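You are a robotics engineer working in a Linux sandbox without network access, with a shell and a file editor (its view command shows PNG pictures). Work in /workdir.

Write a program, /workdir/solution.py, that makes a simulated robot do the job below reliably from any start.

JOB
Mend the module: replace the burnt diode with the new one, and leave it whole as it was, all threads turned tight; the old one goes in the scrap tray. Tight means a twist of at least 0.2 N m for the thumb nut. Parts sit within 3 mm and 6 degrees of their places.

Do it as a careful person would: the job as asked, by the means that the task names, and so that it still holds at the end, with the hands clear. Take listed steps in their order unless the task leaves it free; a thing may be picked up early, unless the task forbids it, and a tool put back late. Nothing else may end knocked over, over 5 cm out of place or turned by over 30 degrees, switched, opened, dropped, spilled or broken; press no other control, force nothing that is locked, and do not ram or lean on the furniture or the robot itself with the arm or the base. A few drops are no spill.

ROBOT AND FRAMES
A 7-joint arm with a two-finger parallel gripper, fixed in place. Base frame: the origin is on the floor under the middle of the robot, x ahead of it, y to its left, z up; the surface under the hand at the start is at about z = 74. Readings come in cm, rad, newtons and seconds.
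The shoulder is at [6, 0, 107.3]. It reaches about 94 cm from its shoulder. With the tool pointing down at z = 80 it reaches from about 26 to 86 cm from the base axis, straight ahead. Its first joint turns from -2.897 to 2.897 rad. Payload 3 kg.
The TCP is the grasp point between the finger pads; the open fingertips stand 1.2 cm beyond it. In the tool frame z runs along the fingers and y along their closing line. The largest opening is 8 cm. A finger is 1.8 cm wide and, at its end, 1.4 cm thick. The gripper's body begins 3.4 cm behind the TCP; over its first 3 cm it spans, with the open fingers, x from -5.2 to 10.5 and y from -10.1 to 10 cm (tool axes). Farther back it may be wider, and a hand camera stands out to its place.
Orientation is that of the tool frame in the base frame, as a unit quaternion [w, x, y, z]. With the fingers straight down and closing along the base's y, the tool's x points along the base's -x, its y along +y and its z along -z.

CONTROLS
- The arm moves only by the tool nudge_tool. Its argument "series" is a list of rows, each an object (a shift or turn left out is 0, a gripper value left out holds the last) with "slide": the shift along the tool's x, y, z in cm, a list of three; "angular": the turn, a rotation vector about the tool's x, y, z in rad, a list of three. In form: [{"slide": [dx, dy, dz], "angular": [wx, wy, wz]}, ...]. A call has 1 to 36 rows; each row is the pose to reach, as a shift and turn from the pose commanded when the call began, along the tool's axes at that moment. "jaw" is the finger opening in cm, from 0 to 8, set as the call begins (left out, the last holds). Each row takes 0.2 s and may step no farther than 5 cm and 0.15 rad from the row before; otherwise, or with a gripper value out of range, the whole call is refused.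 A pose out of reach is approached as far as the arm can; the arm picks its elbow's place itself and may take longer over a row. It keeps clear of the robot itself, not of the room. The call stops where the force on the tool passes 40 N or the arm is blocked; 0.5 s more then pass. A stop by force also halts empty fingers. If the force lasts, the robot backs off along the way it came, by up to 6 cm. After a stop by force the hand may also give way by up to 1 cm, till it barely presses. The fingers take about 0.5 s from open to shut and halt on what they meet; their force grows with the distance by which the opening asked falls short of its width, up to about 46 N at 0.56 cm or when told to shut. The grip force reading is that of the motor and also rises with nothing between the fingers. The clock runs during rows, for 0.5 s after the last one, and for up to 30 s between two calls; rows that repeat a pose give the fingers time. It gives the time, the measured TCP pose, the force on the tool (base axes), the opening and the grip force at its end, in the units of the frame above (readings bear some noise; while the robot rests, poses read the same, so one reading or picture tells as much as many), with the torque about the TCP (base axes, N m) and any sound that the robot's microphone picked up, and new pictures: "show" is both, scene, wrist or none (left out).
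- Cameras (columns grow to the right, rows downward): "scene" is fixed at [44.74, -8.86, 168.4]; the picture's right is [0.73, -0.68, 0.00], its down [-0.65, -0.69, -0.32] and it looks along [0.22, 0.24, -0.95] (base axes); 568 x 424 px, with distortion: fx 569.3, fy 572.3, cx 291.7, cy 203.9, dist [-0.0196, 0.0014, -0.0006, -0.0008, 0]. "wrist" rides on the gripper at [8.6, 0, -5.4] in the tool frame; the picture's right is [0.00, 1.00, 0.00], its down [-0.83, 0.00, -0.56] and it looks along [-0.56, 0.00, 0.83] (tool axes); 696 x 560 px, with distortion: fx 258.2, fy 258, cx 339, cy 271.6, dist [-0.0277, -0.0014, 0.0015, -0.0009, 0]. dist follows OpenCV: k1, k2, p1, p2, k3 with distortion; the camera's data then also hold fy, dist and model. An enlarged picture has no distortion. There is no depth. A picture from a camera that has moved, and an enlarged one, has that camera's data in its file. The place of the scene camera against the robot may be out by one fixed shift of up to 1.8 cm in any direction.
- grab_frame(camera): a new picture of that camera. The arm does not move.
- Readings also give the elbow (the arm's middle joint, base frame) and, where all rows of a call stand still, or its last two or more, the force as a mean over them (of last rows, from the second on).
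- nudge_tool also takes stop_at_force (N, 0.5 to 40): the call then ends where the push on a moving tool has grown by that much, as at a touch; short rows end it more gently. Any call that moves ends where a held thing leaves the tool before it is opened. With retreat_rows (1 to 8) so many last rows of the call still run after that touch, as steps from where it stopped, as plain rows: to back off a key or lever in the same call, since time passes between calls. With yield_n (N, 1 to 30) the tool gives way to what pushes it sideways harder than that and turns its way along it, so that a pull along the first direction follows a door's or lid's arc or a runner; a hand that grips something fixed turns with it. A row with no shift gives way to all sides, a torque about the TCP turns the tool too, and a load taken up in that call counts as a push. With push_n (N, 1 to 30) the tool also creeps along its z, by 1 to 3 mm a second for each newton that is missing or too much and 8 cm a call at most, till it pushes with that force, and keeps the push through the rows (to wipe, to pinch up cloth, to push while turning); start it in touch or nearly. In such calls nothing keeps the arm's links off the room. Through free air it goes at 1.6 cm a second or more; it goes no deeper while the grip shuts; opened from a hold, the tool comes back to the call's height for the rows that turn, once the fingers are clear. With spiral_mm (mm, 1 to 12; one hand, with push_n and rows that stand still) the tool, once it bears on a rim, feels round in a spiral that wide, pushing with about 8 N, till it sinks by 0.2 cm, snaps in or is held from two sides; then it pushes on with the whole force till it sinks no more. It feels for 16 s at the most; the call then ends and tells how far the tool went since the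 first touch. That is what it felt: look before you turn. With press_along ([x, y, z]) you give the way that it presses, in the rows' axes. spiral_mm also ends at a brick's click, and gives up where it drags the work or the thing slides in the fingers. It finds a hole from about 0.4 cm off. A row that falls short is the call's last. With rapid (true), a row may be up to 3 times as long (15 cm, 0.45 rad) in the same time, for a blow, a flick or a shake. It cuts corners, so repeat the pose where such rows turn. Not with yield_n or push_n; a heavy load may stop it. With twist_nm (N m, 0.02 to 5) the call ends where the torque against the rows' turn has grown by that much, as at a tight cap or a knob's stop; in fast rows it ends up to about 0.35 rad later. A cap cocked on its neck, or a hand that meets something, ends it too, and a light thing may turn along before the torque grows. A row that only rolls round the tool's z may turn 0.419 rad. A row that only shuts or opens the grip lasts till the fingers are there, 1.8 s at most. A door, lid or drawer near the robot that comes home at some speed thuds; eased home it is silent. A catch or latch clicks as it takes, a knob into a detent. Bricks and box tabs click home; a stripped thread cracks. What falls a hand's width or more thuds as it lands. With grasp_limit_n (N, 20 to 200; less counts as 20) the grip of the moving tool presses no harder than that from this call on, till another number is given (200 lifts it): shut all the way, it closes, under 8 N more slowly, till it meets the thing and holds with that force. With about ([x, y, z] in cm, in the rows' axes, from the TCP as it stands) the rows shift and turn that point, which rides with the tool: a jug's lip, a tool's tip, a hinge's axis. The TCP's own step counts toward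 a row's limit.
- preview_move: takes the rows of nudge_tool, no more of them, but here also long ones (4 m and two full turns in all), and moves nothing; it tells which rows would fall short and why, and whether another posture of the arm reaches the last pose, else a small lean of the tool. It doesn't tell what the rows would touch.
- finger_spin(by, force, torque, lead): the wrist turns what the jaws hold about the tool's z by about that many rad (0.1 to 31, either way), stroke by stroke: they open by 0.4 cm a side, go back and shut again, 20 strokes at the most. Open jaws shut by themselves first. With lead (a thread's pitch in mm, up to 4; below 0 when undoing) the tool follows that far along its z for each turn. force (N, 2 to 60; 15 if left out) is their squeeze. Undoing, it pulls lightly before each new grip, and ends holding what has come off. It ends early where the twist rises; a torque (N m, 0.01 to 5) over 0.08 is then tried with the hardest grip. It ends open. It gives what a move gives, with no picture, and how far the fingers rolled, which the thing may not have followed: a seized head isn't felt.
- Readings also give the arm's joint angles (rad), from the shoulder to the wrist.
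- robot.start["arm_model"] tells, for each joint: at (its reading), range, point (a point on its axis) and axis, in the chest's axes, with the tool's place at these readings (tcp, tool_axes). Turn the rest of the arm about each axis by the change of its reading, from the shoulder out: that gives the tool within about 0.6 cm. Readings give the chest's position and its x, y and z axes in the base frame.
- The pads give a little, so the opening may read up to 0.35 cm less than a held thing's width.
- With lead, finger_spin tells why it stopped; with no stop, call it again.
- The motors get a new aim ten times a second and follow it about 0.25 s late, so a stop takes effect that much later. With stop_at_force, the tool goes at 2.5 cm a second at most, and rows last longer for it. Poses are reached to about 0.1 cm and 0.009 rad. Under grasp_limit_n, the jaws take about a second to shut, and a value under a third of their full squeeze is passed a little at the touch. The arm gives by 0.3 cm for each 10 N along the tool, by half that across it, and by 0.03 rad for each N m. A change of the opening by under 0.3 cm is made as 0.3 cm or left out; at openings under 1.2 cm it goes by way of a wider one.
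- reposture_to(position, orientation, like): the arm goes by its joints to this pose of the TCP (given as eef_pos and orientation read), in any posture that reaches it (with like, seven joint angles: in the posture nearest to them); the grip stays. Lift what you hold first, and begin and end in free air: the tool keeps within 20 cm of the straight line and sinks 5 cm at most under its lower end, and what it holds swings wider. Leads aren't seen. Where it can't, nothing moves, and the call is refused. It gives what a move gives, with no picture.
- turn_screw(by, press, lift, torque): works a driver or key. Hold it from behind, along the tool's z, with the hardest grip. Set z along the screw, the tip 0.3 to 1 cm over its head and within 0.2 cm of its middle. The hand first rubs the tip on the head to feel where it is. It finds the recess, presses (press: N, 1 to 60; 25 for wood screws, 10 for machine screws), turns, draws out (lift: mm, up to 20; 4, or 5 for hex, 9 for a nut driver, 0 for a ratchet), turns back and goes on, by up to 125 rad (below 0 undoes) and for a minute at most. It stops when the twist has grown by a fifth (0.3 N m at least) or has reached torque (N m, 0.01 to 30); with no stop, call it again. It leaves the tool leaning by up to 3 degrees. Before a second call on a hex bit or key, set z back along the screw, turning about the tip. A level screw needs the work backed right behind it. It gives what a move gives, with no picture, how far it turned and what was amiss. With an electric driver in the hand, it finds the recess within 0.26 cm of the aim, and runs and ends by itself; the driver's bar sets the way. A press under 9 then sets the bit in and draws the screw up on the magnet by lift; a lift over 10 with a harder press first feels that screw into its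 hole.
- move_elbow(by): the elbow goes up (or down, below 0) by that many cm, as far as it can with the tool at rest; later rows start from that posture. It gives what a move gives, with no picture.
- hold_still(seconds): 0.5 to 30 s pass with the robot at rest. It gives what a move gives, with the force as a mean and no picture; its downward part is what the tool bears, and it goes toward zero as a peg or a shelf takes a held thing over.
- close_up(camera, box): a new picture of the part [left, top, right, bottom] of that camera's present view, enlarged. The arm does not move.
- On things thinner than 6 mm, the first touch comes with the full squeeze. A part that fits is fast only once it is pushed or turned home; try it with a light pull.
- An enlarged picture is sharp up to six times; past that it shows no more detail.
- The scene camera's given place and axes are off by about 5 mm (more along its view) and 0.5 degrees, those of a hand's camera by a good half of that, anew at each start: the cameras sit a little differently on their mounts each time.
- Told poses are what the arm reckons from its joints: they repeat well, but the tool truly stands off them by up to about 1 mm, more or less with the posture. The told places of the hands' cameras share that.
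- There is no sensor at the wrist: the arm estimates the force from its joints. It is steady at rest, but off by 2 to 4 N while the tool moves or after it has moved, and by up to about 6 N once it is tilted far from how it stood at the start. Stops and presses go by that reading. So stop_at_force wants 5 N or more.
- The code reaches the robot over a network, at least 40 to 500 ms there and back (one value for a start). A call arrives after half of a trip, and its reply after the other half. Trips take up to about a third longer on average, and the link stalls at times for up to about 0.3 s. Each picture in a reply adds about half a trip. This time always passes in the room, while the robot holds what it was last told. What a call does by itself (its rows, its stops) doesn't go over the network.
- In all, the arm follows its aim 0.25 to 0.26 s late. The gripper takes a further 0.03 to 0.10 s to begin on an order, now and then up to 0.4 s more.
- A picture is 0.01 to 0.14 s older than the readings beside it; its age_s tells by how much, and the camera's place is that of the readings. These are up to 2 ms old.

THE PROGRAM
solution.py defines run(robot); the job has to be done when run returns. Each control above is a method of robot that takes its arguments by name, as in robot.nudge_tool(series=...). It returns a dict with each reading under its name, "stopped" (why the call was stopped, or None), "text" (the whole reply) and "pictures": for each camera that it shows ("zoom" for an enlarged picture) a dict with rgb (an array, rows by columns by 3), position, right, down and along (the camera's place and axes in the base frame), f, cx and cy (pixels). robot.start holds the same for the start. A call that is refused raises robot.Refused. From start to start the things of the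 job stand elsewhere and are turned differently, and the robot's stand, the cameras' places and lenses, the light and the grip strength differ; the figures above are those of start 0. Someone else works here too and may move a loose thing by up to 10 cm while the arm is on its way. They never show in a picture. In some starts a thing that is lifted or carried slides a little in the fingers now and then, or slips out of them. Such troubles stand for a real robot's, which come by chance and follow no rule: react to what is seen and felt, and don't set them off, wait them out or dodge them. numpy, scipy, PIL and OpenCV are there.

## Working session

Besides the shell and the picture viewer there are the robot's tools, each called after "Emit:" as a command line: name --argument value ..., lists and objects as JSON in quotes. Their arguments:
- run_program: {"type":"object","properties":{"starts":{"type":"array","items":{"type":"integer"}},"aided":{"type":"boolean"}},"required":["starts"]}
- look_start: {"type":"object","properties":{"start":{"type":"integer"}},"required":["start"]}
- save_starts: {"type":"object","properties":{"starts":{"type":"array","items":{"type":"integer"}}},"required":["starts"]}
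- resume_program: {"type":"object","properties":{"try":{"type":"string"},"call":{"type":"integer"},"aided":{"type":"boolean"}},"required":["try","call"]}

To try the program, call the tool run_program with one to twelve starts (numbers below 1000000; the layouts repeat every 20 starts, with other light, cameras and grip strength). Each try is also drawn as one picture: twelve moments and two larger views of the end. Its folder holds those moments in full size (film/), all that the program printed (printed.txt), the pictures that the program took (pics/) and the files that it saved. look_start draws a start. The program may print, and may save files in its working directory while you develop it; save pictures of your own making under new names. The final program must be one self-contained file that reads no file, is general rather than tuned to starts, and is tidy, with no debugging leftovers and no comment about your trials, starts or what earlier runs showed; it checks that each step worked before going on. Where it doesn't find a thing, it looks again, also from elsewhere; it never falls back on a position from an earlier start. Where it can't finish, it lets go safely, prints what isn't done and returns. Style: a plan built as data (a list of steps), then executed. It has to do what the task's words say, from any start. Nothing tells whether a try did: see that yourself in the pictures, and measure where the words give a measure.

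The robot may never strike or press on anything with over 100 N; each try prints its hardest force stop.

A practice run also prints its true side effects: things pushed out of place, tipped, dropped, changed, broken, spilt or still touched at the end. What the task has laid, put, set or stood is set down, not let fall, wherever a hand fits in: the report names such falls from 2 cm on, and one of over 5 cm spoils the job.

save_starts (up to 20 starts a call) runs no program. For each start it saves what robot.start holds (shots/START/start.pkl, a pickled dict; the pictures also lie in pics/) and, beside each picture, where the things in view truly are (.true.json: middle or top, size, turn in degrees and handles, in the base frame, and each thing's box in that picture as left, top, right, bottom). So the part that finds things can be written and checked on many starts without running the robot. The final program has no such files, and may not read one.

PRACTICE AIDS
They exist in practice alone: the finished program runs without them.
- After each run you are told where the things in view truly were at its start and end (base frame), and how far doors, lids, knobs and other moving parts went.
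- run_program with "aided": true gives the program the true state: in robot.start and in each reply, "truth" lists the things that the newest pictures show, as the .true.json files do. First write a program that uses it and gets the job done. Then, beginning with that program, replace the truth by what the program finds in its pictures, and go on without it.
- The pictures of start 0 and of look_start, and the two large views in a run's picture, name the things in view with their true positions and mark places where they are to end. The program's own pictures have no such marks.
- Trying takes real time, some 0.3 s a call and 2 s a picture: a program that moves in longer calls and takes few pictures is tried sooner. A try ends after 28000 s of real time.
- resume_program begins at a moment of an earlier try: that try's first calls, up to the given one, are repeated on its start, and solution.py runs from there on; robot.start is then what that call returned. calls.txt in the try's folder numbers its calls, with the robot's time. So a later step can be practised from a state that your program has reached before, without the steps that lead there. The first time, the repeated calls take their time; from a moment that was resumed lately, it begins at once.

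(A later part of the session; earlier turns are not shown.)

View /workdir/dev/t.png

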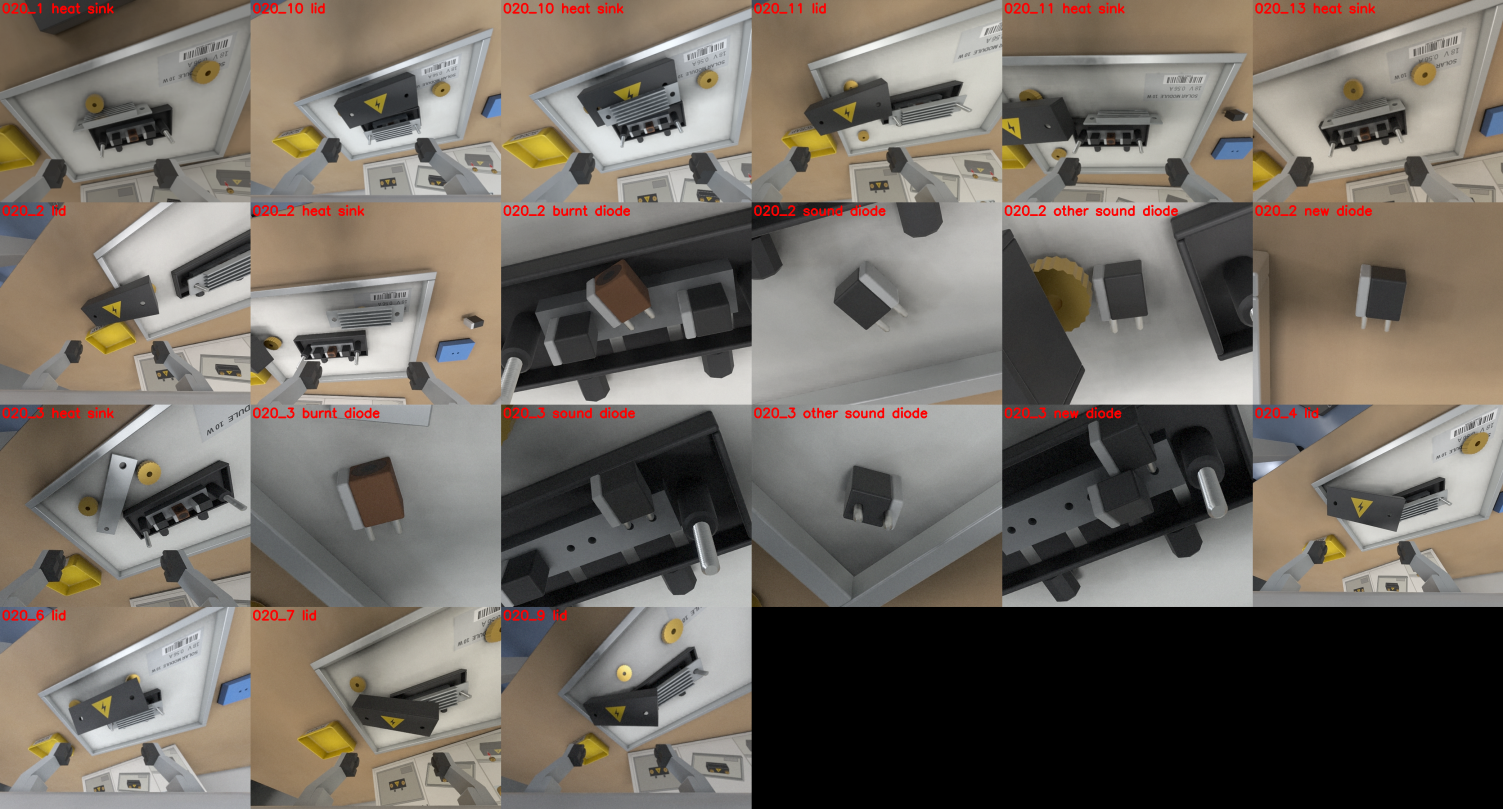

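```bash
cd /workdir && wc -l src/*.py && cat src/a_geometry.py src/b_shapes.py
```

```text
  107 src/a_geometry.py
  250 src/b_shapes.py
  325 src/c_vision.py
  192 src/d_arm.py
  298 src/e_bench.py
  312 src/f_eyes.py
  362 src/g_job.py
 1846 total
"""Mend a solar module: swap the burnt diode in its box for a new one and close the box again.

Lengths are in cm, angles in rad. A pose is a 4 x 4 matrix. The module's frame has its origin on
the table under the middle of the box, x along the box and y towards the cable glands.
"""
import itertools
from dataclasses import dataclass

import cv2
import numpy as np
from scipy import ndimage
from scipy.spatial.transform import Rotation

# ---------------------------------------------------------------------------------------------
# Poses
# ---------------------------------------------------------------------------------------------

UP = np.array([0.0, 0.0, 1.0])
inverse = np.linalg.inv
length = np.linalg.norm


def pose(position=(0, 0, 0), turn=(0, 0, 0)):
    """The pose with this position and this rotation vector."""
    result = np.eye(4)
    result[:3, :3] = cv2.Rodrigues(np.array(turn, float))[0]
    result[:3, 3] = position
    return result


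def shift(x=0.0, y=0.0, z=0.0):
    return pose((x, y, z))


def spin(angle):
    return pose(turn=(0, 0, angle))


def spin_about(point, angle):
    """A turn about the upright line through a point."""
    return shift(*point) @ spin(angle) @ shift(*-point)


def nudged(frame, change):
    """The frame shifted and turned along its own axes by six numbers."""
    return frame @ pose(change[:3], change[3:6])


def placed(frame, points):
    return np.asarray(points) @ frame[:3, :3].T + frame[:3, 3]


def turn_of(frame):
    return Rotation.from_matrix(frame[:3, :3]).as_rotvec()


def yaw_of(frame):
    return np.arctan2(frame[1, 0], frame[0, 0])


def tilt_of(frame):
    return np.arccos(np.clip(frame[2, 2], -1, 1))


def stood_up(frame):
    return shift(*frame[:3, 3]) @ spin(yaw_of(frame))


def gap(first, second):
    """Distance and angle between two poses."""
    between = inverse(first) @ second
    return length(between[:3, 3]), length(turn_of(between))


def wrapped(angle):
    return (angle + np.pi) % (2 * np.pi) - np.pi


def spaced(low, high, step):
    """Middles of the equal cells, each about one step long, that fill a stretch."""
    count = max(1, round((high - low) / step))
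    return low + (np.arange(count) + 0.5) * (high - low) / count


def lattice(*axes):
    return np.stack(np.meshgrid(*axes, indexing="ij"), -1).reshape(-1, len(axes))


def block(size_x, size_y, bottom, top, x=0.0, y=0.0):
    """A box as its low and high corner."""
    return np.array([[x - size_x / 2, y - size_y / 2, bottom], [x + size_x / 2, y + size_y / 2, top]])


def grown(box, margin):
    return box + np.array([[-margin], [margin]])


def corners(box):
    return lattice(*box.T)


def surface(box, step):
    """Points on all faces of a box, edges included."""
    points = lattice(*[np.linspace(low, high, int(np.ceil((high - low) / step)) + 1) for low, high in box.T])
    return points[np.isclose(points[:, None], box).any((1, 2))]


# ---------------------------------------------------------------------------------------------
# Shapes: edges to fit, coloured patches to search for, boxes that hide and obstruct
# ---------------------------------------------------------------------------------------------


def line(start, end, step, normal=UP, other_normal=None):
    """Edge samples: point, direction, and the normals of the two faces that meet there."""
    start, end = np.array(start, float), np.array(end, float)
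    span = length(end - start)
    along = (end - start) / span
    other_normal = normal if other_normal is None else other_normal
    return [(start + along * s, along, normal, other_normal) for s in spaced(0, span, step)]


def outline(points, z, step, normal=UP):
    following = [*points[1:], points[0]]
    return [edge for a, b in zip(points, following) for edge in line((*a, z), (*b, z), step, normal)]


def rim(box, step):
    """The outline of a box's top face."""
    (x0, y0, _), (x1, y1, top) = box
    return outline([(x0, y0), (x1, y0), (x1, y1), (x0, y1)], top, step)


def ring(radius, z, count, x=0.0, y=0.0, facing=1.0, walled=False):
    """A level circle on a face that looks up or down, or at the end of a round wall."""
    edges = []
    for angle in spaced(0, 2 * np.pi, 2 * np.pi / count):
        out = np.array([np.cos(angle), np.sin(angle), 0.0])
        edges.append(((x, y, z) + radius * out, np.cross(UP, out), facing * UP, out if walled else facing * UP))
    return edges


def post(radius, bottom, top, step, x=0.0, y=0.0):
    """Lines up a round wall. Their opposed normals mark them as seen only in outline."""
    edges = []
    for angle in spaced(0, 2 * np.pi, np.pi / 10):
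        out = np.array([np.cos(angle), np.sin(angle), 0.0])
        edges += line((x, y, bottom) + radius * out, (x, y, top) + radius * out, step, out, -out)
    return edges


def box_edges(box, step):
    edges, axes = [], np.eye(3)
    for run in range(3):
        a, b = (run + 1) % 3, (run + 2) % 3
        for side_a, side_b in itertools.product((0, 1), repeat=2):
            ends = box.copy()
            ends[:, a], ends[:, b] = box[side_a, a], box[side_b, b]
            edges += line(*ends, step, axes[a] * (2 * side_a - 1), axes[b] * (2 * side_b - 1))
    return edges


def face(box, axis, side, step):
    """Points that cover one face of a box."""
    return lattice(*[[box[side, k]] if k == axis else spaced(*box[:, k], step) for k in range(3)])


def skin(box, step, colour, without=()):
    """Patches on a box's faces: colour, points, normal and the area of each point."""
    patches = []
    for axis, side in itertools.product(range(3), (0, 1)):
        if (axis, side) not in without:
            points = face(box, axis, side, step)
            area = np.prod(np.delete(box[1] - box[0], axis))
            patches.append((colour, points, np.eye(3)[axis] * (2 * side - 1), area / len(points)))
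    return patches


def sheet(box, step, colour, hole=None, weight=1.0):
    """A patch on a box's top face, less the part within a hole."""
    points = face(box, 2, 1, step)
    if hole is not None:
        points = points[((points < hole[0]) | (points > hole[1]))[:, :2].any(1)]
    return [(colour, points, UP, weight * step * step)]


def flat(lists):
    return list(itertools.chain.from_iterable(lists))


class Shape:
    def __init__(self, edges=(), patches=(), boxes=()):
        table = np.array(edges, float).reshape(-1, 4, 3)
        self.points, self.directions, self.normals = table[:, 0], table[:, 1], table[:, 2:]
        self.rounded = length(self.normals.sum(1), axis=1) < 1e-6
        self.patches = list(patches)
        self.boxes = list(boxes)


def joined(parts):
    """One shape from (shape, pose) pairs that are square to each other."""
    edges = [np.concatenate([placed(frame, shape.points)[:, None], shape.directions[:, None] @ frame[:3, :3].T,
                             shape.normals @ frame[:3, :3].T], 1) for shape, frame in parts]
    boxes = [np.sort(placed(frame, box), 0) for shape, frame in parts for box in shape.boxes]
    return Shape(np.vstack(edges), boxes=boxes)


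# ---------------------------------------------------------------------------------------------
# The things of the job. Each has its origin in the middle of its foot.
# ---------------------------------------------------------------------------------------------

TABLE = 74.0
FRAME = block(34, 24, 0, 2.0)
BACK_SHEET = block(32, 22, 0, 0.6)
BOX_BASE = block(13.58, 5.58, 0.6, 2.17)
SOCKET_STRIP = block(8.22, 2.0, 0.6, 2.0)
STUDS = (-5.0, 5.0)
STUD_TOP = 6.3
SOCKETS = (-2.7, 0.0, 2.7)
DIODE_SEAT, LID_SEAT, SINK_SEAT, NUT_SEAT = 1.1, 2.2, 3.8, 5.4
NUT_FREE = 6.0
BOX_SPACE = block(15, 7, 0.6, 7.0)
THREAD_PITCH = 0.1
TRAY_FLOOR = 0.4
FINGER_PLAY = 1.3


@dataclass(eq=False)
class Kind:
    """What things of one kind have in common."""
    shape: Shape
    colour: str                                 # by which it is spotted
    area: tuple                                 # least and most of that colour in view, cm^2
    bounds: np.ndarray
    solids: list = None                         # boxes that the hand keeps out of, if not the bounds
    middle: float = 0.0                         # height of the point that is gripped
    grips: tuple = ()                           # closing lines, as (angle from its x axis, width)
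    leans: float = np.pi                        # how far from its z axis the fingers may point
    rests: tuple = ((0, 0, 0),)                 # turns in which it may lie, upright first
    slants: tuple = ()                          # turns from which it settles upright when let go
    twins: tuple = (0.0,)                       # turns about its z axis that change nothing
    on_pins: bool = False                       # upright, it tips about its x axis at a touch

    @property
    def opening(self):
        """The opening at which the fingers pass over it."""
        return max(width for _, width in self.grips) + FINGER_PLAY

    def resting(self, turn):
        """Its pose when it lies so turned, centred on the origin of a level surface."""
        turned = pose(turn=turn)
        points = placed(turned, corners(self.bounds))
        return shift(*-placed(turned, (0, 0, self.middle))[:2], -points[:, 2].min()) @ turned


def walls(outer, inner):
    """The four boxes between two outlines."""
    (wide, deep, top), (in_x, in_y, _) = outer[1], inner[1]
    return flat((block(wide - in_x, 2 * deep, 0, top, x=side * (wide + in_x) / 2),
                 block(2 * wide, deep - in_y, 0, top, y=side * (deep + in_y) / 2)) for side in (-1, 1))


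def module_kind():
    edges = (box_edges(FRAME, 1.5) + rim(block(32, 22, 0, 2.0), 1.5) + box_edges(BOX_BASE, 0.3) + rim(SOCKET_STRIP, 0.4)
             + flat(ring(0.2, STUD_TOP, 20, x) + post(0.29, 5.5, 6.15, 0.07, x) for x in STUDS))
    patches = (sheet(block(32, 22, 0, 1.0), 2.0, "pale", hole=block(20, 13, 0, 1))
               + sheet(block(12, 4, 0, 2.2), 1.0, "dark", hole=block(4, 5, 0, 1), weight=5)
               + sheet(block(40, 30, 0, 0), 1.5, "table", hole=block(36, 26, 0, 1)))
    solids = [BACK_SHEET, BOX_BASE, *walls(FRAME, BACK_SHEET), block(7, 1.6, 0.6, 2.1, y=3.6),
              *(block(1.5, 1.5, 0.6, STUD_TOP, x) for x in STUDS)]
    return Kind(Shape(edges, patches), "dark", (12, 220), FRAME, solids)


def lid_kind():
    body = block(13.58, 5.58, 0, 3.2)
    edges = (box_edges(body, 0.25) + outline([(-2.0, -1.64), (2.0, -1.64), (0, 1.78)], 3.2, 0.15)
             + flat(ring(0.38, 3.2, 16, x) for x in STUDS))
    sign = np.array([(x, y, 3.2) for x, y in ((-1.4, -1.35), (1.4, -1.35), (-0.9, -0.8), (0.9, -0.8), (-0.15, 1.1))])
    patches = (skin(body, 1.0, "dark", without=[(2, 1)]) + sheet(body, 0.8, "dark", hole=block(4.2, 3.8, 0, 1))
               + [("gold", sign, UP, 3.0), ("dark", sign[:4] * (1, -1, 1), UP, 3.0)])
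    return Kind(Shape(edges, patches, [body]), "dark", (35, 160), body,
                middle=2.0, grips=((np.pi / 2, 5.6),), leans=0.35)


def sink_kind():
    plate, comb = block(12, 3, 0, 0.3), block(8, 3, 0.3, 1.2)
    fins = [block(8, 0.2, 0.3, 1.2, y=0.56 * k) for k in np.arange(6) - 2.5]
    edges = (box_edges(plate, 0.15) + flat(ring(0.38, 0.3, 24, x) for x in STUDS)
             + flat(rim(fin, 0.5) for fin in fins)
             + flat(line((x, y, 0.3), (x, y, 1.2), 0.3, (np.sign(x), 0, 0))
                    for fin in fins for x, y in lattice(*fin.T[:2])))
    patches = sheet(plate, 0.6, "metal", hole=comb) + skin(comb, 0.6, "metal")
    return Kind(Shape(edges, patches, [plate, *fins]), "metal", (14, 70), block(12, 3, 0, 1.2),
                middle=0.6, grips=((np.pi / 2, 3.0),), leans=0.35, twins=(0.0, np.pi))


def nut_kind():
    edges = post(1.32, 0.1, 1.4, 0.25)
    for z, facing in ((1.5, 1), (0.0, -1)):
        edges += ring(1.32, z, 60, facing=facing, walled=True) + ring(0.32, z, 24, facing=facing)
    patches = []
    for z, facing in ((1.5, 1), (0.0, -1)):
        points = lattice(spaced(-1.3, 1.3, 0.3), spaced(-1.3, 1.3, 0.3), [z])
        patches.append(("gold", points[np.abs(length(points[:, :2], axis=1) - 0.85) < 0.42], facing * UP, 0.09))
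    for point, _, _, out in ring(1.28, 0, 12, walled=True):
        patches.append(("gold", point + np.outer(spaced(0, 1.5, 0.4), UP), out, 0.25))
    turns = tuple(np.arange(12) * np.pi / 6)
    return Kind(Shape(edges, patches, [block(1.86, 1.86, 0, 1.5)]), "gold", (1.5, 10), block(2.64, 2.64, 0, 1.5),
                middle=0.75, grips=tuple((turn, 2.62) for turn in turns[:6]),
                rests=((0, 0, 0), (np.pi / 2, 0, 0)), slants=((0.45, 0, 0), (-0.45, 0, 0)), twins=turns)


def diode_kind(colour):
    """The stripe is at the +x end."""
    body, rest, stripe = block(1.78, 1.18, 0.91, 2.69), block(1.4, 1.2, 0.9, 2.7, -0.2), block(0.4, 1.2, 0.9, 2.7, 0.7)
    border = [edge for edge in box_edges(stripe, 0.12) if abs(edge[0][0] - 0.5) < 1e-6]
    sides = [(point, along, *[other if abs(normal[0]) else normal] * 2) for point, along, normal, other in border]
    edges = box_edges(body, 0.1) + sides + flat(post(0.15, 0.15, 0.85, 0.14, x) for x in (-0.45, 0.45))
    patches = skin(rest, 0.3, colour, without=[(0, 1)]) + skin(stripe, 0.2, "stripe", without=[(0, 0)])
    quarter = np.pi / 2
    return Kind(Shape(edges, patches, [body]), colour, (0.8, 7), block(1.8, 1.2, 0, 2.7),
                middle=2.0, grips=((quarter, 1.2), (0.0, 1.8)), on_pins=True,
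                rests=((0, 0, 0), (quarter, 0, 0), (-quarter, 0, 0), (0, quarter, 0), (0, -quarter, 0), (np.pi, 0, 0)))


def tray_kind():
    outer, floor = block(11, 9, 0, 2.8), block(10, 8, 0, TRAY_FLOOR)
    patches = skin(outer, 0.7, "gold") + flat(sheet(block(15, 13, 0, z), 0.7, "not gold", outer, 0.3) for z in (0, 2.8))
    return Kind(Shape(patches=patches), "gold", (40, 200), outer, [floor, *walls(outer, floor)])


def holder_kind():
    body = block(6, 5, 0, 1.6)
    return Kind(Shape(patches=skin(body, 0.5, "blue")), "blue", (12, 70), body)


def leaflet_kind():
    """A card that leans back from its foot line, the x axis."""
    slope = np.array([0.0, 0.5, 1.0])
    normal = np.array([0.0, -0.89, 0.45])

    def on_card(xs, heights):
        return np.array([(x, 0, 0) + slope * height for x in xs for height in heights])

    across, up = np.linspace(-20, 20, 21), np.linspace(1, 12, 6)
    patches = [("pale", on_card(across, (0.5, 1.5)), normal, 1.0),
               ("table", lattice(across, (-1.0, -2.0), [0.0]), UP, 1.0),
               ("pale", on_card((-20.4, -19.5, 19.5, 20.4), up), normal, 1.0),
               ("table", on_card((-22.8, -21.8, 21.8, 22.8), up[:3]), normal, 2.0)]
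    steps = [block(45, 21 - y, 0, min(2 * (y + 3), 27), y=(21 + y) / 2) for y in np.arange(-1.5, 12, 1.5)]
    return Kind(Shape(patches=patches), "pale", (0, 0), block(42, 19.3, 0, 26.5, y=9.65), steps)


MODULE, LID, SINK, NUT = module_kind(), lid_kind(), sink_kind(), nut_kind()
DIODE, BURNT_DIODE = diode_kind("dark"), diode_kind("scorched")
TRAY, HOLDER, LEAFLET = tray_kind(), holder_kind(), leaflet_kind()
```

```bash
cd /workdir && cat src/c_vision.py
```

```text
# ---------------------------------------------------------------------------------------------
# Pictures
# ---------------------------------------------------------------------------------------------


def soft_step(values, middle, width):
    return np.tanh((values - middle) / width)


def guess_white(rgb):
    """How white paper may look in a picture, from the tint of its bright, nearly grey parts."""
    pixels = cv2.blur(rgb.astype(np.float32), (5, 5))[::4, ::4].reshape(-1, 3) + 1
    tint = pixels / pixels[:, 1:2]
    grey = (np.abs(np.log(tint[:, 0] / tint[:, 2]) - 0.05) < 0.25) & (pixels.max(1) < 250)
    if grey.sum() < 50:
        return np.full(3, 190.0)
    return 190.0 * np.median(tint[grey & (pixels[:, 1] >= np.median(pixels[grey, 1]))], axis=0)


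class View:
    """A picture with its camera. Hiders are (pose, box) pairs that stand before the lens."""

    def __init__(self, picture, white=175.0, mounting=np.eye(4), hiders=()):
        self.picture = picture
        self.rgb = (picture["rgb"] * (175.0 / white)).astype(np.float32)
        self.size = np.array(self.rgb.shape[1::-1])
        self.told = np.eye(4)
        axes = np.column_stack([picture[name] for name in ("right", "down", "along")])
        self.told[:3, :3] = Rotation.from_matrix(axes).as_matrix()
        self.told[:3, 3] = picture["position"]
        self.camera = self.told @ mounting
        self.focal = np.array([picture["f"], picture.get("fy", picture["f"])])
        self.centre = np.array([picture["cx"], picture["cy"]])
        self.distortion = picture.get("dist", np.zeros(5))
        self.hiders = list(hiders)
        self._colours = None

    @property
    def eye(self):
        return self.camera[:3, 3]

    def pixels(self, local):
        """Pixels of points given in the camera's frame."""
        flat = np.clip(local[..., :2] / np.maximum(local[..., 2:], 1e-3), -2.0, 2.0)
        x, y = flat[..., 0], flat[..., 1]
        k1, k2, p1, p2 = self.distortion[:4]
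        r2 = x * x + y * y
        radial = 1 + k1 * r2 + k2 * r2 * r2
        bent = np.stack([x * radial + 2 * p1 * x * y + p2 * (r2 + 2 * x * x),
                         y * radial + p1 * (r2 + 2 * y * y) + 2 * p2 * x * y], -1)
        return bent * self.focal + self.centre

    def project(self, points):
        return self.pixels(placed(inverse(self.camera), points))

    def holds(self, pixels, border=0):
        return ((pixels >= border) & (pixels <= self.size - 1 - border)).all(-1)

    def on_level(self, pixel, z):
        """Where the ray through a pixel meets a level plane, or None."""
        matrix = np.array([[self.focal[0], 0, self.centre[0]], [0, self.focal[1], self.centre[1]], [0, 0, 1]])
        flat = cv2.undistortPoints(np.array([[pixel]], float), matrix, np.array(self.distortion, float))
        ray = self.camera[:3, :3] @ (*flat[0, 0], 1.0)
        return self.eye + ray * (z - self.eye[2]) / ray[2] if ray[2] < -0.2 else None

    def scale_at(self, point):
        """Pixels for each cm at a point."""
        return self.focal[0] / max(placed(inverse(self.camera), point)[2], 1.0)

    def hidden(self, points, hiders=()):
        """Which points lie behind a box."""
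        result = np.zeros(len(points), bool)
        for frame, box in [*self.hiders, *hiders]:
            back = inverse(frame)
            start = placed(back, points)
            ray = placed(back, self.eye) - start
            ray = ray / length(ray, axis=1, keepdims=True) + 1e-9
            crossings = (box[:, None] + np.array([0.03, -0.03])[:, None, None] - start) / ray
            result |= crossings.max(0).min(1) > np.maximum(crossings.min(0).max(1), 0.05)
        return result

    def uncovered(self):
        """1 for the pixels that no hider covers, else 0."""
        mask = np.ones(self.rgb.shape[:2], np.uint8)
        for frame, box in self.hiders:
            local = placed(inverse(self.camera) @ frame, lattice(*np.linspace(*box, 5).T))
            if (local[:, 2] > 0.5).sum() > 2:
                pixels = self.pixels(local[local[:, 2] > 0.5])
                cv2.fillConvexPoly(mask, cv2.convexHull(np.rint(pixels).astype(np.int32)), 0)
        return mask

    def colour(self, name):
        """How well each pixel suits a colour, from -1 to 1; 0 where it is covered."""
        if self._colours is None:
            smooth = cv2.GaussianBlur(self.rgb, (0, 0), 0.9)
            red, green, blue = np.moveaxis(np.log(smooth + 6), -1, 0)
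            level = smooth.max(-1)
            warmth, yellowness = red - blue, 2 * green - red - blue
            neutral = soft_step(0.2, np.abs(warmth), 0.06)
            gold = np.minimum(soft_step(warmth, 0.8, 0.12), soft_step(yellowness, 0.25, 0.1))
            dark = np.min([soft_step(76, level, 12), -gold, soft_step(0.45, warmth * (level / 50) ** 2, 0.1)], 0)
            burnt = np.minimum(soft_step(red - green, 0.33, 0.06), soft_step(0.1, yellowness, 0.1))
            colours = {
                "gold": gold,
                "not gold": -gold,
                "table": np.min([soft_step(warmth, 0.25, 0.06), -gold, -dark], 0),
                "pale": np.minimum(neutral, soft_step(level, 85, 15)),
                "metal": np.minimum(neutral, soft_step(level, 30, 8)),
                "stripe": np.minimum(soft_step(0.35, np.abs(warmth), 0.08), soft_step(level, 55, 12)),
                "dark": dark,
                "blue": np.minimum(soft_step(-warmth, 0.55, 0.12), soft_step(level, 60, 12)),
                "burnt": burnt,
                "scorched": np.maximum(burnt, dark),
            }
            mask = self.uncovered()
            self._colours = {key: value * mask for key, value in colours.items()}
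        return self._colours[name]

    def colour_at(self, name, pixels):
        """The same at given pixels; 0 outside the picture."""
        column, row = np.moveaxis(np.clip(np.rint(pixels).astype(int), 0, self.size - 1), -1, 0)
        return self.colour(name)[row, column] * self.holds(pixels)


# ---------------------------------------------------------------------------------------------
# Fitting a shape's edges to pictures
# ---------------------------------------------------------------------------------------------


class EdgeScan:
    """The edges that a picture shows on short lines across a shape's visible edges."""

    def __init__(self, view, shape, local, reach, hiders):
        frame = view.camera @ local
        world = placed(frame, shape.points)
        sight = view.eye - world
        sight /= length(sight, axis=1, keepdims=True)
        facing = np.einsum("nkj,nj->nk", shape.normals @ frame[:3, :3].T, sight).max(1)
        shown = np.where(shape.rounded, facing < 0.16 * length(np.cross(sight, frame[:3, 2]), axis=1), facing > 0.08)
        pixels = view.pixels(placed(local, shape.points))
        along = view.pixels(placed(local, shape.points + 0.02 * shape.directions)) - pixels
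        self.scale = view.focal[0] / np.maximum(placed(local, shape.points)[:, 2], 1.0)
        keep = shown & view.holds(pixels, 5) & (length(along, axis=1) > 0.004 * self.scale)
        keep[keep] = ~view.hidden(world[keep], [*hiders, *((frame, box) for box in shape.boxes)])
        self.view, self.points, self.start = view, shape.points[keep], pixels[keep]
        self.scale = float(np.median(self.scale[keep])) if keep.any() else 1.0
        along = along[keep] / length(along[keep], axis=1, keepdims=True)
        self.across = along[:, ::-1] * (1, -1)
        self.half = int(np.clip(reach * self.scale, 6, 160)) + 4
        self.strength = self.position = np.zeros((0, 2 * self.half + 1))
        if keep.any():
            self._read(along)

    def _read(self, along):
        steps = np.arange(-self.half, self.half + 1)
        lines = self.start[:, None] + steps[None, :, None] * self.across[:, None]
        profile = np.mean([cv2.remap(self.view.rgb, (lines + side * along[:, None]).astype(np.float32), None,
                                     cv2.INTER_LINEAR, borderMode=cv2.BORDER_REPLICATE)
                           for side in np.linspace(-3, 3, 5)], 0)
        slope = length(ndimage.gaussian_filter1d(profile, 1.1, axis=1, order=1), axis=2)
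        contrast = slope / (ndimage.uniform_filter1d(profile.mean(2), 9, axis=1) + 25)
        before, after = np.roll(slope, 1, 1), np.roll(slope, -1, 1)
        peak = (slope >= before) & (slope > after) & (contrast > 0.022)
        self.strength = np.where(peak, contrast ** 2 / (contrast ** 2 + 0.05 ** 2), 0.0)
        self.position = steps + 0.5 * (before - after) / np.minimum(before - 2 * slope + after, -1e-6)

    def offsets(self, local):
        """How far across its line each sample falls with the shape at this pose, in pixels."""
        return ((self.view.pixels(placed(local, self.points)) - self.start) * self.across).sum(1)

    def blurred(self, width):
        """Edge strength along each line, each edge spread over a width given in cm."""
        spread = max(width * self.scale, 1.2)
        steps = np.arange(-int(2 * spread), int(2 * spread) + 1)
        fall = -(steps / spread)[None] ** 2 / 2
        return np.exp(ndimage.grey_dilation(np.log(self.strength + 1e-3), structure=fall))

    def nearest(self, offsets, width):
        """For each sample, the miss to the edge that suits it best, and the weight of that match."""
        misses = np.where(self.strength > 0, self.position - offsets[:, None], 1e3)
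        weights = self.strength / (1 + (misses / max(width * self.scale, 1.0)) ** 2) ** 2
        best = (np.arange(len(offsets)), weights.argmax(1))
        return misses[best], weights[best]


def fit_edges(sightings, spread, hiders=()):
    """Find the numbers that lay the shapes' edges on the pictures' edges.

    A sighting is (view, shape, placing); placing(numbers) is the shape's pose in the camera's frame.
    Each number starts at 0 and may be out by about its spread. Gives the numbers and the share of
    the visible edges that were found.
    """
    spread = np.array(spread, float)
    free = np.flatnonzero(spread)
    numbers = np.zeros(len(spread))

    def scanned(reach):
        scans = [(EdgeScan(view, shape, placing(numbers), reach, hiders), placing)
                 for view, shape, placing in sightings]
        return [(scan, placing) for scan, placing in scans if len(scan.points)]

    def slopes(scan, placing):
        here = scan.offsets(placing(numbers))
        steps = np.diag(spread)[free] * 1e-3
        return here, np.column_stack([(scan.offsets(placing(numbers + step)) - here) * 1e3 for step in steps])

    def doubt(scans):
        return max(np.percentile(length(slopes(*pair)[1], axis=1), 80) / pair[0].scale for pair in scans)

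    scans = scanned(0.1)
    if sum(len(scan.points) for scan, _ in scans) < 12:
        return numbers, 0.0
    reach = doubt(scans)
    scans = scanned(2.2 * reach)
    numbers[free] = spread[free] * best_match([(scan, slopes(scan, placing)[1]) for scan, placing in scans], reach)
    share = 0.0
    for width in (0.08, 0.04, 0.025):
        scans = scanned(4 * width)
        for _ in range(4 if scans else 0):
            stiffness, pull, found = np.eye(len(free)), -numbers[free] / spread[free], []
            for scan, placing in scans:
                here, slope = slopes(scan, placing)
                misses, weights = scan.nearest(here, width)
                found.append(weights > 0.12)
                weighted = slope.T * weights / max(width * scan.scale, 1.0) ** 2
                stiffness += weighted @ slope
                pull += weighted @ misses
            numbers[free] += spread[free] * np.linalg.solve(stiffness, pull)
            share = np.concatenate(found).mean()
    return numbers, share


def best_match(scans, reach):
    """Search, from coarse to fine, for the change (in spreads) that puts the most samples on edges."""
    random = np.random.default_rng(0)
    count = scans[0][1].shape[1]
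    trials = random.uniform(-1.3, 1.3, (4000, count))
    for step in 0.25 * 0.55 ** np.arange(6):
        score = -(trials ** 2).sum(1) * 0.01 * sum(len(slope) for _, slope in scans) / count
        for scan, slope in scans:
            every = max(1, len(slope) // 250)
            strength = scan.blurred(max(step * reach * 0.6, 0.02))[::every]
            columns = np.clip(np.rint(trials @ slope[::every].T).astype(int) + scan.half, 0, 2 * scan.half)
            score += every * strength[np.arange(len(strength)), columns].sum(1)
        best = trials[np.argsort(-score)[:40]]
        trials = np.vstack([best, np.repeat(best, 40, 0) + random.normal(0, step * 0.6, (1600, count))])
    return best[0]


def fit_pose(views, shape, guess, spread, hiders=(), pivot=None):
    """The pose near a guess at which a shape suits the pictures, and the share of edges found.

    The spread is of shifts along and turns about the axes of the pivot: level ones if none is given.
    """
    pivot = shift(*guess[:3, 3]) if pivot is None else pivot
    rest = inverse(pivot) @ guess
    sightings = [(view, shape, lambda numbers, base=inverse(view.camera) @ pivot: nudged(base, numbers) @ rest)
                 for view in views]
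    numbers, share = fit_edges(sightings, spread, hiders)
    return nudged(pivot, numbers) @ rest, share


def fit_simplest(views, shape, guess, spreads, hiders=(), pivot=None):
    """Of fits with more and more freedom, the first that is about as good as any."""
    fits = [fit_pose(views, shape, guess, spread, hiders, pivot) for spread in spreads]
    best = max(share for _, share in fits)
    return next(fit for fit in fits if fit[1] > best - 0.08)


# ---------------------------------------------------------------------------------------------
# Searching by colour
# ---------------------------------------------------------------------------------------------


def blobs(view, kind, z):
    """Where on a level plane the picture has spots of a kind's colour and size."""
    mask = cv2.morphologyEx((view.colour(kind.colour) > 0.01).astype(np.uint8), cv2.MORPH_CLOSE, np.ones((2, 2)))
    _, _, stats, centres = cv2.connectedComponentsWithStats(mask)
    spots = []
    for count, centre in zip(stats[1:, cv2.CC_STAT_AREA], centres[1:]):
        point = view.on_level(centre, z) if count >= 10 else None
        if point is not None:
            local = placed(inverse(view.camera), point)
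            area = count / view.scale_at(point) ** 2 * local[2] / length(local)
            if kind.area[0] <= area <= kind.area[1]:
                spots.append(point)
    return spots


def colour_score(views, shape, frames):
    """For each of many poses, how well the shape's colours suit the pictures, from -1 to 1."""
    turns, origins = frames[:, :3, :3], frames[:, None, :3, 3]
    total, weight = 0.0, 1e-6
    for view in views:
        for colour, points, normal, area in shape.patches:
            world = points @ turns.transpose(0, 2, 1) + origins
            sight = view.eye - world.mean(1)
            shown = area * np.maximum((turns @ normal * sight).sum(1) / length(sight, axis=1), 0)
            if shown.any():
                total += shown * view.colour_at(colour, view.project(world)).sum(1)
                weight += shown * len(points)
    return total / weight


def level_poses(places):
    """Level poses from rows of x, y, z and yaw."""
    frames = np.tile(np.eye(4), (len(places), 1, 1))
    cos, sin = np.cos(places[:, 3]), np.sin(places[:, 3])
    frames[:, 0, 0], frames[:, 0, 1], frames[:, 1, 0], frames[:, 1, 1] = cos, -sin, sin, cos
    frames[:, :3, 3] = places[:, :3]
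    return frames


def search_colours(views, shape, place, spread, lying=np.eye(4), trials=1000):
    """The best level pose within a spread of a place (both x, y, z, yaw), and its score."""
    random = np.random.default_rng(0)
    spread = np.array(spread, float)
    places = place + random.uniform(-1, 1, (trials, 4)) * spread
    for step in 0.15 * 0.5 ** np.arange(5):
        scores = colour_score(views, shape, level_poses(places) @ lying)
        best = places[np.argsort(-scores)[:10]]
        places = np.vstack([best, np.repeat(best, 15, 0) + random.normal(0, step, (150, 4)) * spread])
    return level_poses(best[:1])[0] @ lying, scores.max()
```

```bash
cd /workdir && cat src/d_arm.py
```

```text
# ---------------------------------------------------------------------------------------------
# The arm. A stance is a tool pose as six numbers: position, heading (where the wrist camera
# faces, seen from above) and lean (a turn about the base's x and y).
# ---------------------------------------------------------------------------------------------

SHOULDER = np.array([6.0, 0.0, 107.3])
UPPER_ARM, FOREARM, WRIST_ASIDE, WRIST_BEHIND = 32.6, 39.3, 8.8, 20.7
LEAST_BEND, ROLL_MIDDLE, ROLL_PLAY = -0.2, -0.785, 2.55
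EASY_STRETCH = 64.0                             # up to which the elbow can swing to give any roll
DOWNWARD = np.diag([-1.0, 1.0, -1.0, 1.0])
TOUCH = 6.0


class Trouble(Exception):
    """Something did not go as it should."""


def tool_at(stance):
    return pose(stance[:3], (*stance[4:], 0)) @ spin(stance[3]) @ DOWNWARD


def stance_of(tool):
    lean = np.cross(-UP, tool[:3, 2]) / np.sinc(lean_of(tool) / np.pi)
    return np.array([*tool[:3, 3], yaw_of(pose(turn=-lean) @ tool @ DOWNWARD), *lean[:2]])


def lean_of(tools):
    return np.arccos(np.clip(-tools[..., 2, 2], -1, 1))


def bearing(point):
    return np.arctan2(point[1] - SHOULDER[1], point[0] - SHOULDER[0])


def posture(tools):
    """For tool poses: the distance from shoulder to wrist, the wrist's bend, its roll from mid-range."""
    out = tools[..., :3, 3] - WRIST_BEHIND * tools[..., :3, 2] - SHOULDER
    x, y, z = np.einsum("...ij,...i->j...", tools[..., :3, :3], out)
    aside = np.hypot(x, y) - WRIST_ASIDE
    stretch = np.hypot(aside, z)
    at_wrist = np.arccos(np.clip((stretch ** 2 + FOREARM ** 2 - UPPER_ARM ** 2) / (2 * stretch * FOREARM), -1, 1))
    return stretch, np.arctan2(aside, z) - at_wrist, wrapped(np.arctan2(y, -x) - ROLL_MIDDLE)


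def reachable(tools, spare=0.15):
    stretch, bend, roll = posture(tools)
    longest = np.where(np.abs(roll) < ROLL_PLAY, UPPER_ARM + FOREARM - spare, EASY_STRETCH)
    return (stretch > 30) & (stretch < longest) & (bend > LEAST_BEND)


def upright_tool(position, roll):
    """The tool pointing straight down, with the last joint so far from mid-range."""
    return tool_at([*position, bearing(position) - ROLL_MIDDLE - roll, 0, 0])


def finger_boxes(opening):
    parts = ((1.8, 0.0, 1.4, -1.2, 1.2), (2.0, 0.3, 2.4, -2.4, -1.2), (2.2, 0.0, 3.6, -3.7, -2.4))
    return [block(wide, outer - inner, back, front, y=side * (opening + inner + outer) / 2)
            for wide, inner, outer, back, front in parts for side in (-1, 1)]


PALM = block(6.6, 20.2, -12, -3.5)
HAND_BOXES = [PALM, block(10.4, 14, -12, -4.5), block(7.7, 9, -12, -3.5, x=3.85), block(4, 9, -12, -4.4, x=7),
              block(4, 9, -12, -5.6, x=8.6)]
HAND_POINTS = np.vstack([surface(box, 3.0) for box in (*HAND_BOXES, block(13, 13, -32, -12))]
                        + [surface(box * (1, 1, 0) + (0, 0, box[1, 2]), 1.2) for box in HAND_BOXES])


def hand_points(opening):
    return np.vstack([HAND_POINTS, *(surface(box, 0.8) for box in finger_boxes(opening))])


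def eased(stances, step):
    """Tool poses, one for each row, that run along a line of stances and start and end gently."""
    changes = np.diff(stances, axis=0)
    rows = np.maximum(length(changes[:, :3], axis=1) / step,
                      (np.abs(changes[:, 3]) + length(changes[:, 4:], axis=1)) / 0.14)
    marks = np.concatenate([[0], np.cumsum(rows + 1e-6)])
    count = int(np.ceil(min(marks[-1] + 2, 3 * marks[-1])))
    paces = np.minimum(np.minimum(np.arange(1, count + 1), np.arange(count, 0, -1)), 3)
    times = np.cumsum(paces) / paces.sum() * marks[-1]
    return [tool_at(stance) for stance in np.transpose([np.interp(times, marks, numbers) for numbers in stances.T])]


class Arm:
    """Moves the tool to absolute poses. Keeps the measured pose (frame) and the commanded one (aim)."""

    def __init__(self, robot):
        self.robot = robot
        self.carrying = self.halted = False
        self._read(robot.start)
        self.aim = self.frame

    def _read(self, reply):
        w, x, y, z = reply["orientation"]
        self.frame = pose(reply["eef_pos"], Rotation.from_quat((x, y, z, w)).as_rotvec())
        self.opening = reply["grip_width"]
        self.roll = reply["joint angles"][6] - ROLL_MIDDLE

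    def _order(self, control, aim=None, **arguments):
        """One call, after which the commanded pose is this aim, or else wherever the tool has got to."""
        reply = control(**arguments)
        self._read(reply)
        self.halted = aim is None or bool(reply["stopped"]) or np.greater(gap(aim, self.frame), (0.8, 0.08)).any()
        self.aim = self.frame if self.halted else aim
        if self.carrying and (self.opening < 0.5 or "left the tool" in (reply["stopped"] or "")):
            self.carrying = False
            raise Trouble("it slipped out of the fingers")
        return reply

    def _send(self, steps, **options):
        """One call with rows given as (shift, turn) from the commanded pose."""
        series = [{"slide": list(map(float, slide)), "angular": list(map(float, turn))} for slide, turn in steps]
        return self._order(self.robot.nudge_tool, self.aim @ pose(*steps[-1]), series=series, **options)

    def follow(self, tools, **options):
        """Run through tool poses. Tells whether the last one was reached without a stop."""
        while tools:
            steps = [(step[:3, 3], turn_of(step)) for step in inverse(self.aim) @ tools[:36]]
            steps = list(itertools.takewhile(lambda step: length(step[1]) < 2.9, steps))
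            self._send(steps, **options)
            if self.halted:
                return False
            tools = tools[len(steps):]
        return True

    def trim(self):
        """In free air: let the commanded pose, which is only reckoned, drift towards the measured one."""
        miss = inverse(self.aim) @ self.frame
        slide = miss[:3, 3] - 0.7 * np.clip(miss[:3, 3], -0.12, 0.12)
        self.aim = self.aim @ pose(slide, 0.3 * turn_of(miss))

    def line_to(self, target):
        """The stances here and at a target, with the turn between them inside the last joint's range."""
        start, end = stance_of(self.aim), stance_of(target)
        turn = wrapped(bearing(end) - bearing(start)) - (posture(target)[2] - self.roll)
        if max(gap(self.aim, target) * np.array([0.02, 1])) < 0.2:
            turn = 0.0
        end[3] = start[3] + turn + wrapped(end[3] - start[3] - turn)
        return np.array([start, end])

    def move(self, target, step=1.5):
        if max(gap(self.aim, target)) > 0.002 and not self.follow(eased(self.line_to(target), step) + [target]):
            raise Trouble("the arm was held up")

    def rise(self, height, step=1.5):
        self.move(shift(z=height) @ self.aim, step)

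    def feel(self, way, careful=0.6):
        """Shift by a vector, slowly on its last part, until something is touched. Tells whether it was."""
        start, span = self.aim, length(way)
        quick = max(span - careful, 0.0)
        marks = [*np.linspace(0, quick, int(np.ceil(quick / 0.45)) + 1)[1:],
                 *np.linspace(quick, span, int(np.ceil((span - quick) / 0.15)) + 1)[1:]]
        if self.follow([shift(*way * mark / span) @ start for mark in marks], stop_at_force=TOUCH):
            return False
        self.aim = shift(*way * ((self.frame - start)[:3, 3] @ way) / span ** 2) @ start
        return True

    def feel_down(self, target, beyond=0.0):
        """Sink to a pose, and so far beyond it, until something is touched. Gives the height left over it."""
        self.move(shift(z=self.aim[2, 3] - target[2, 3]) @ target)
        for _ in range(3):
            before = self.aim[2, 3] - target[2, 3]
            touched = self.feel(-UP * (before + beyond), 0.6 + beyond)
            height = self.frame[2, 3] - target[2, 3]
            if not touched or height < 0.15 or height > before - 0.1:
                break
        return height

    def press_down(self, force):
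        """Push straight down, feeling round for a way in if there is none."""
        along = (-self.frame[2, :3]).tolist()
        self._order(self.robot.nudge_tool, series=[{}] * 10, push_n=force, spiral_mm=3, press_along=along)

    def set_jaw(self, opening):
        self.carrying = False
        self._send([(np.zeros(3), np.zeros(3))] * 2, jaw=opening)
        if opening > 0:
            self.trim()

    def stroke(self, angle, point, opening):
        """Set the fingers, then roll about the tool's z while shifting to a point."""
        count, way = int(np.ceil(abs(angle) / 0.4)), placed(inverse(self.aim), point)
        self._send([(way * share, (0, 0, angle * share)) for share in np.arange(count + 1) / count], jaw=opening)
        if self.halted:
            raise Trouble("the fingers were held up as they turned")

    def spin_fingers(self, **arguments):
        return self._order(self.robot.finger_spin, **arguments)["text"]
```

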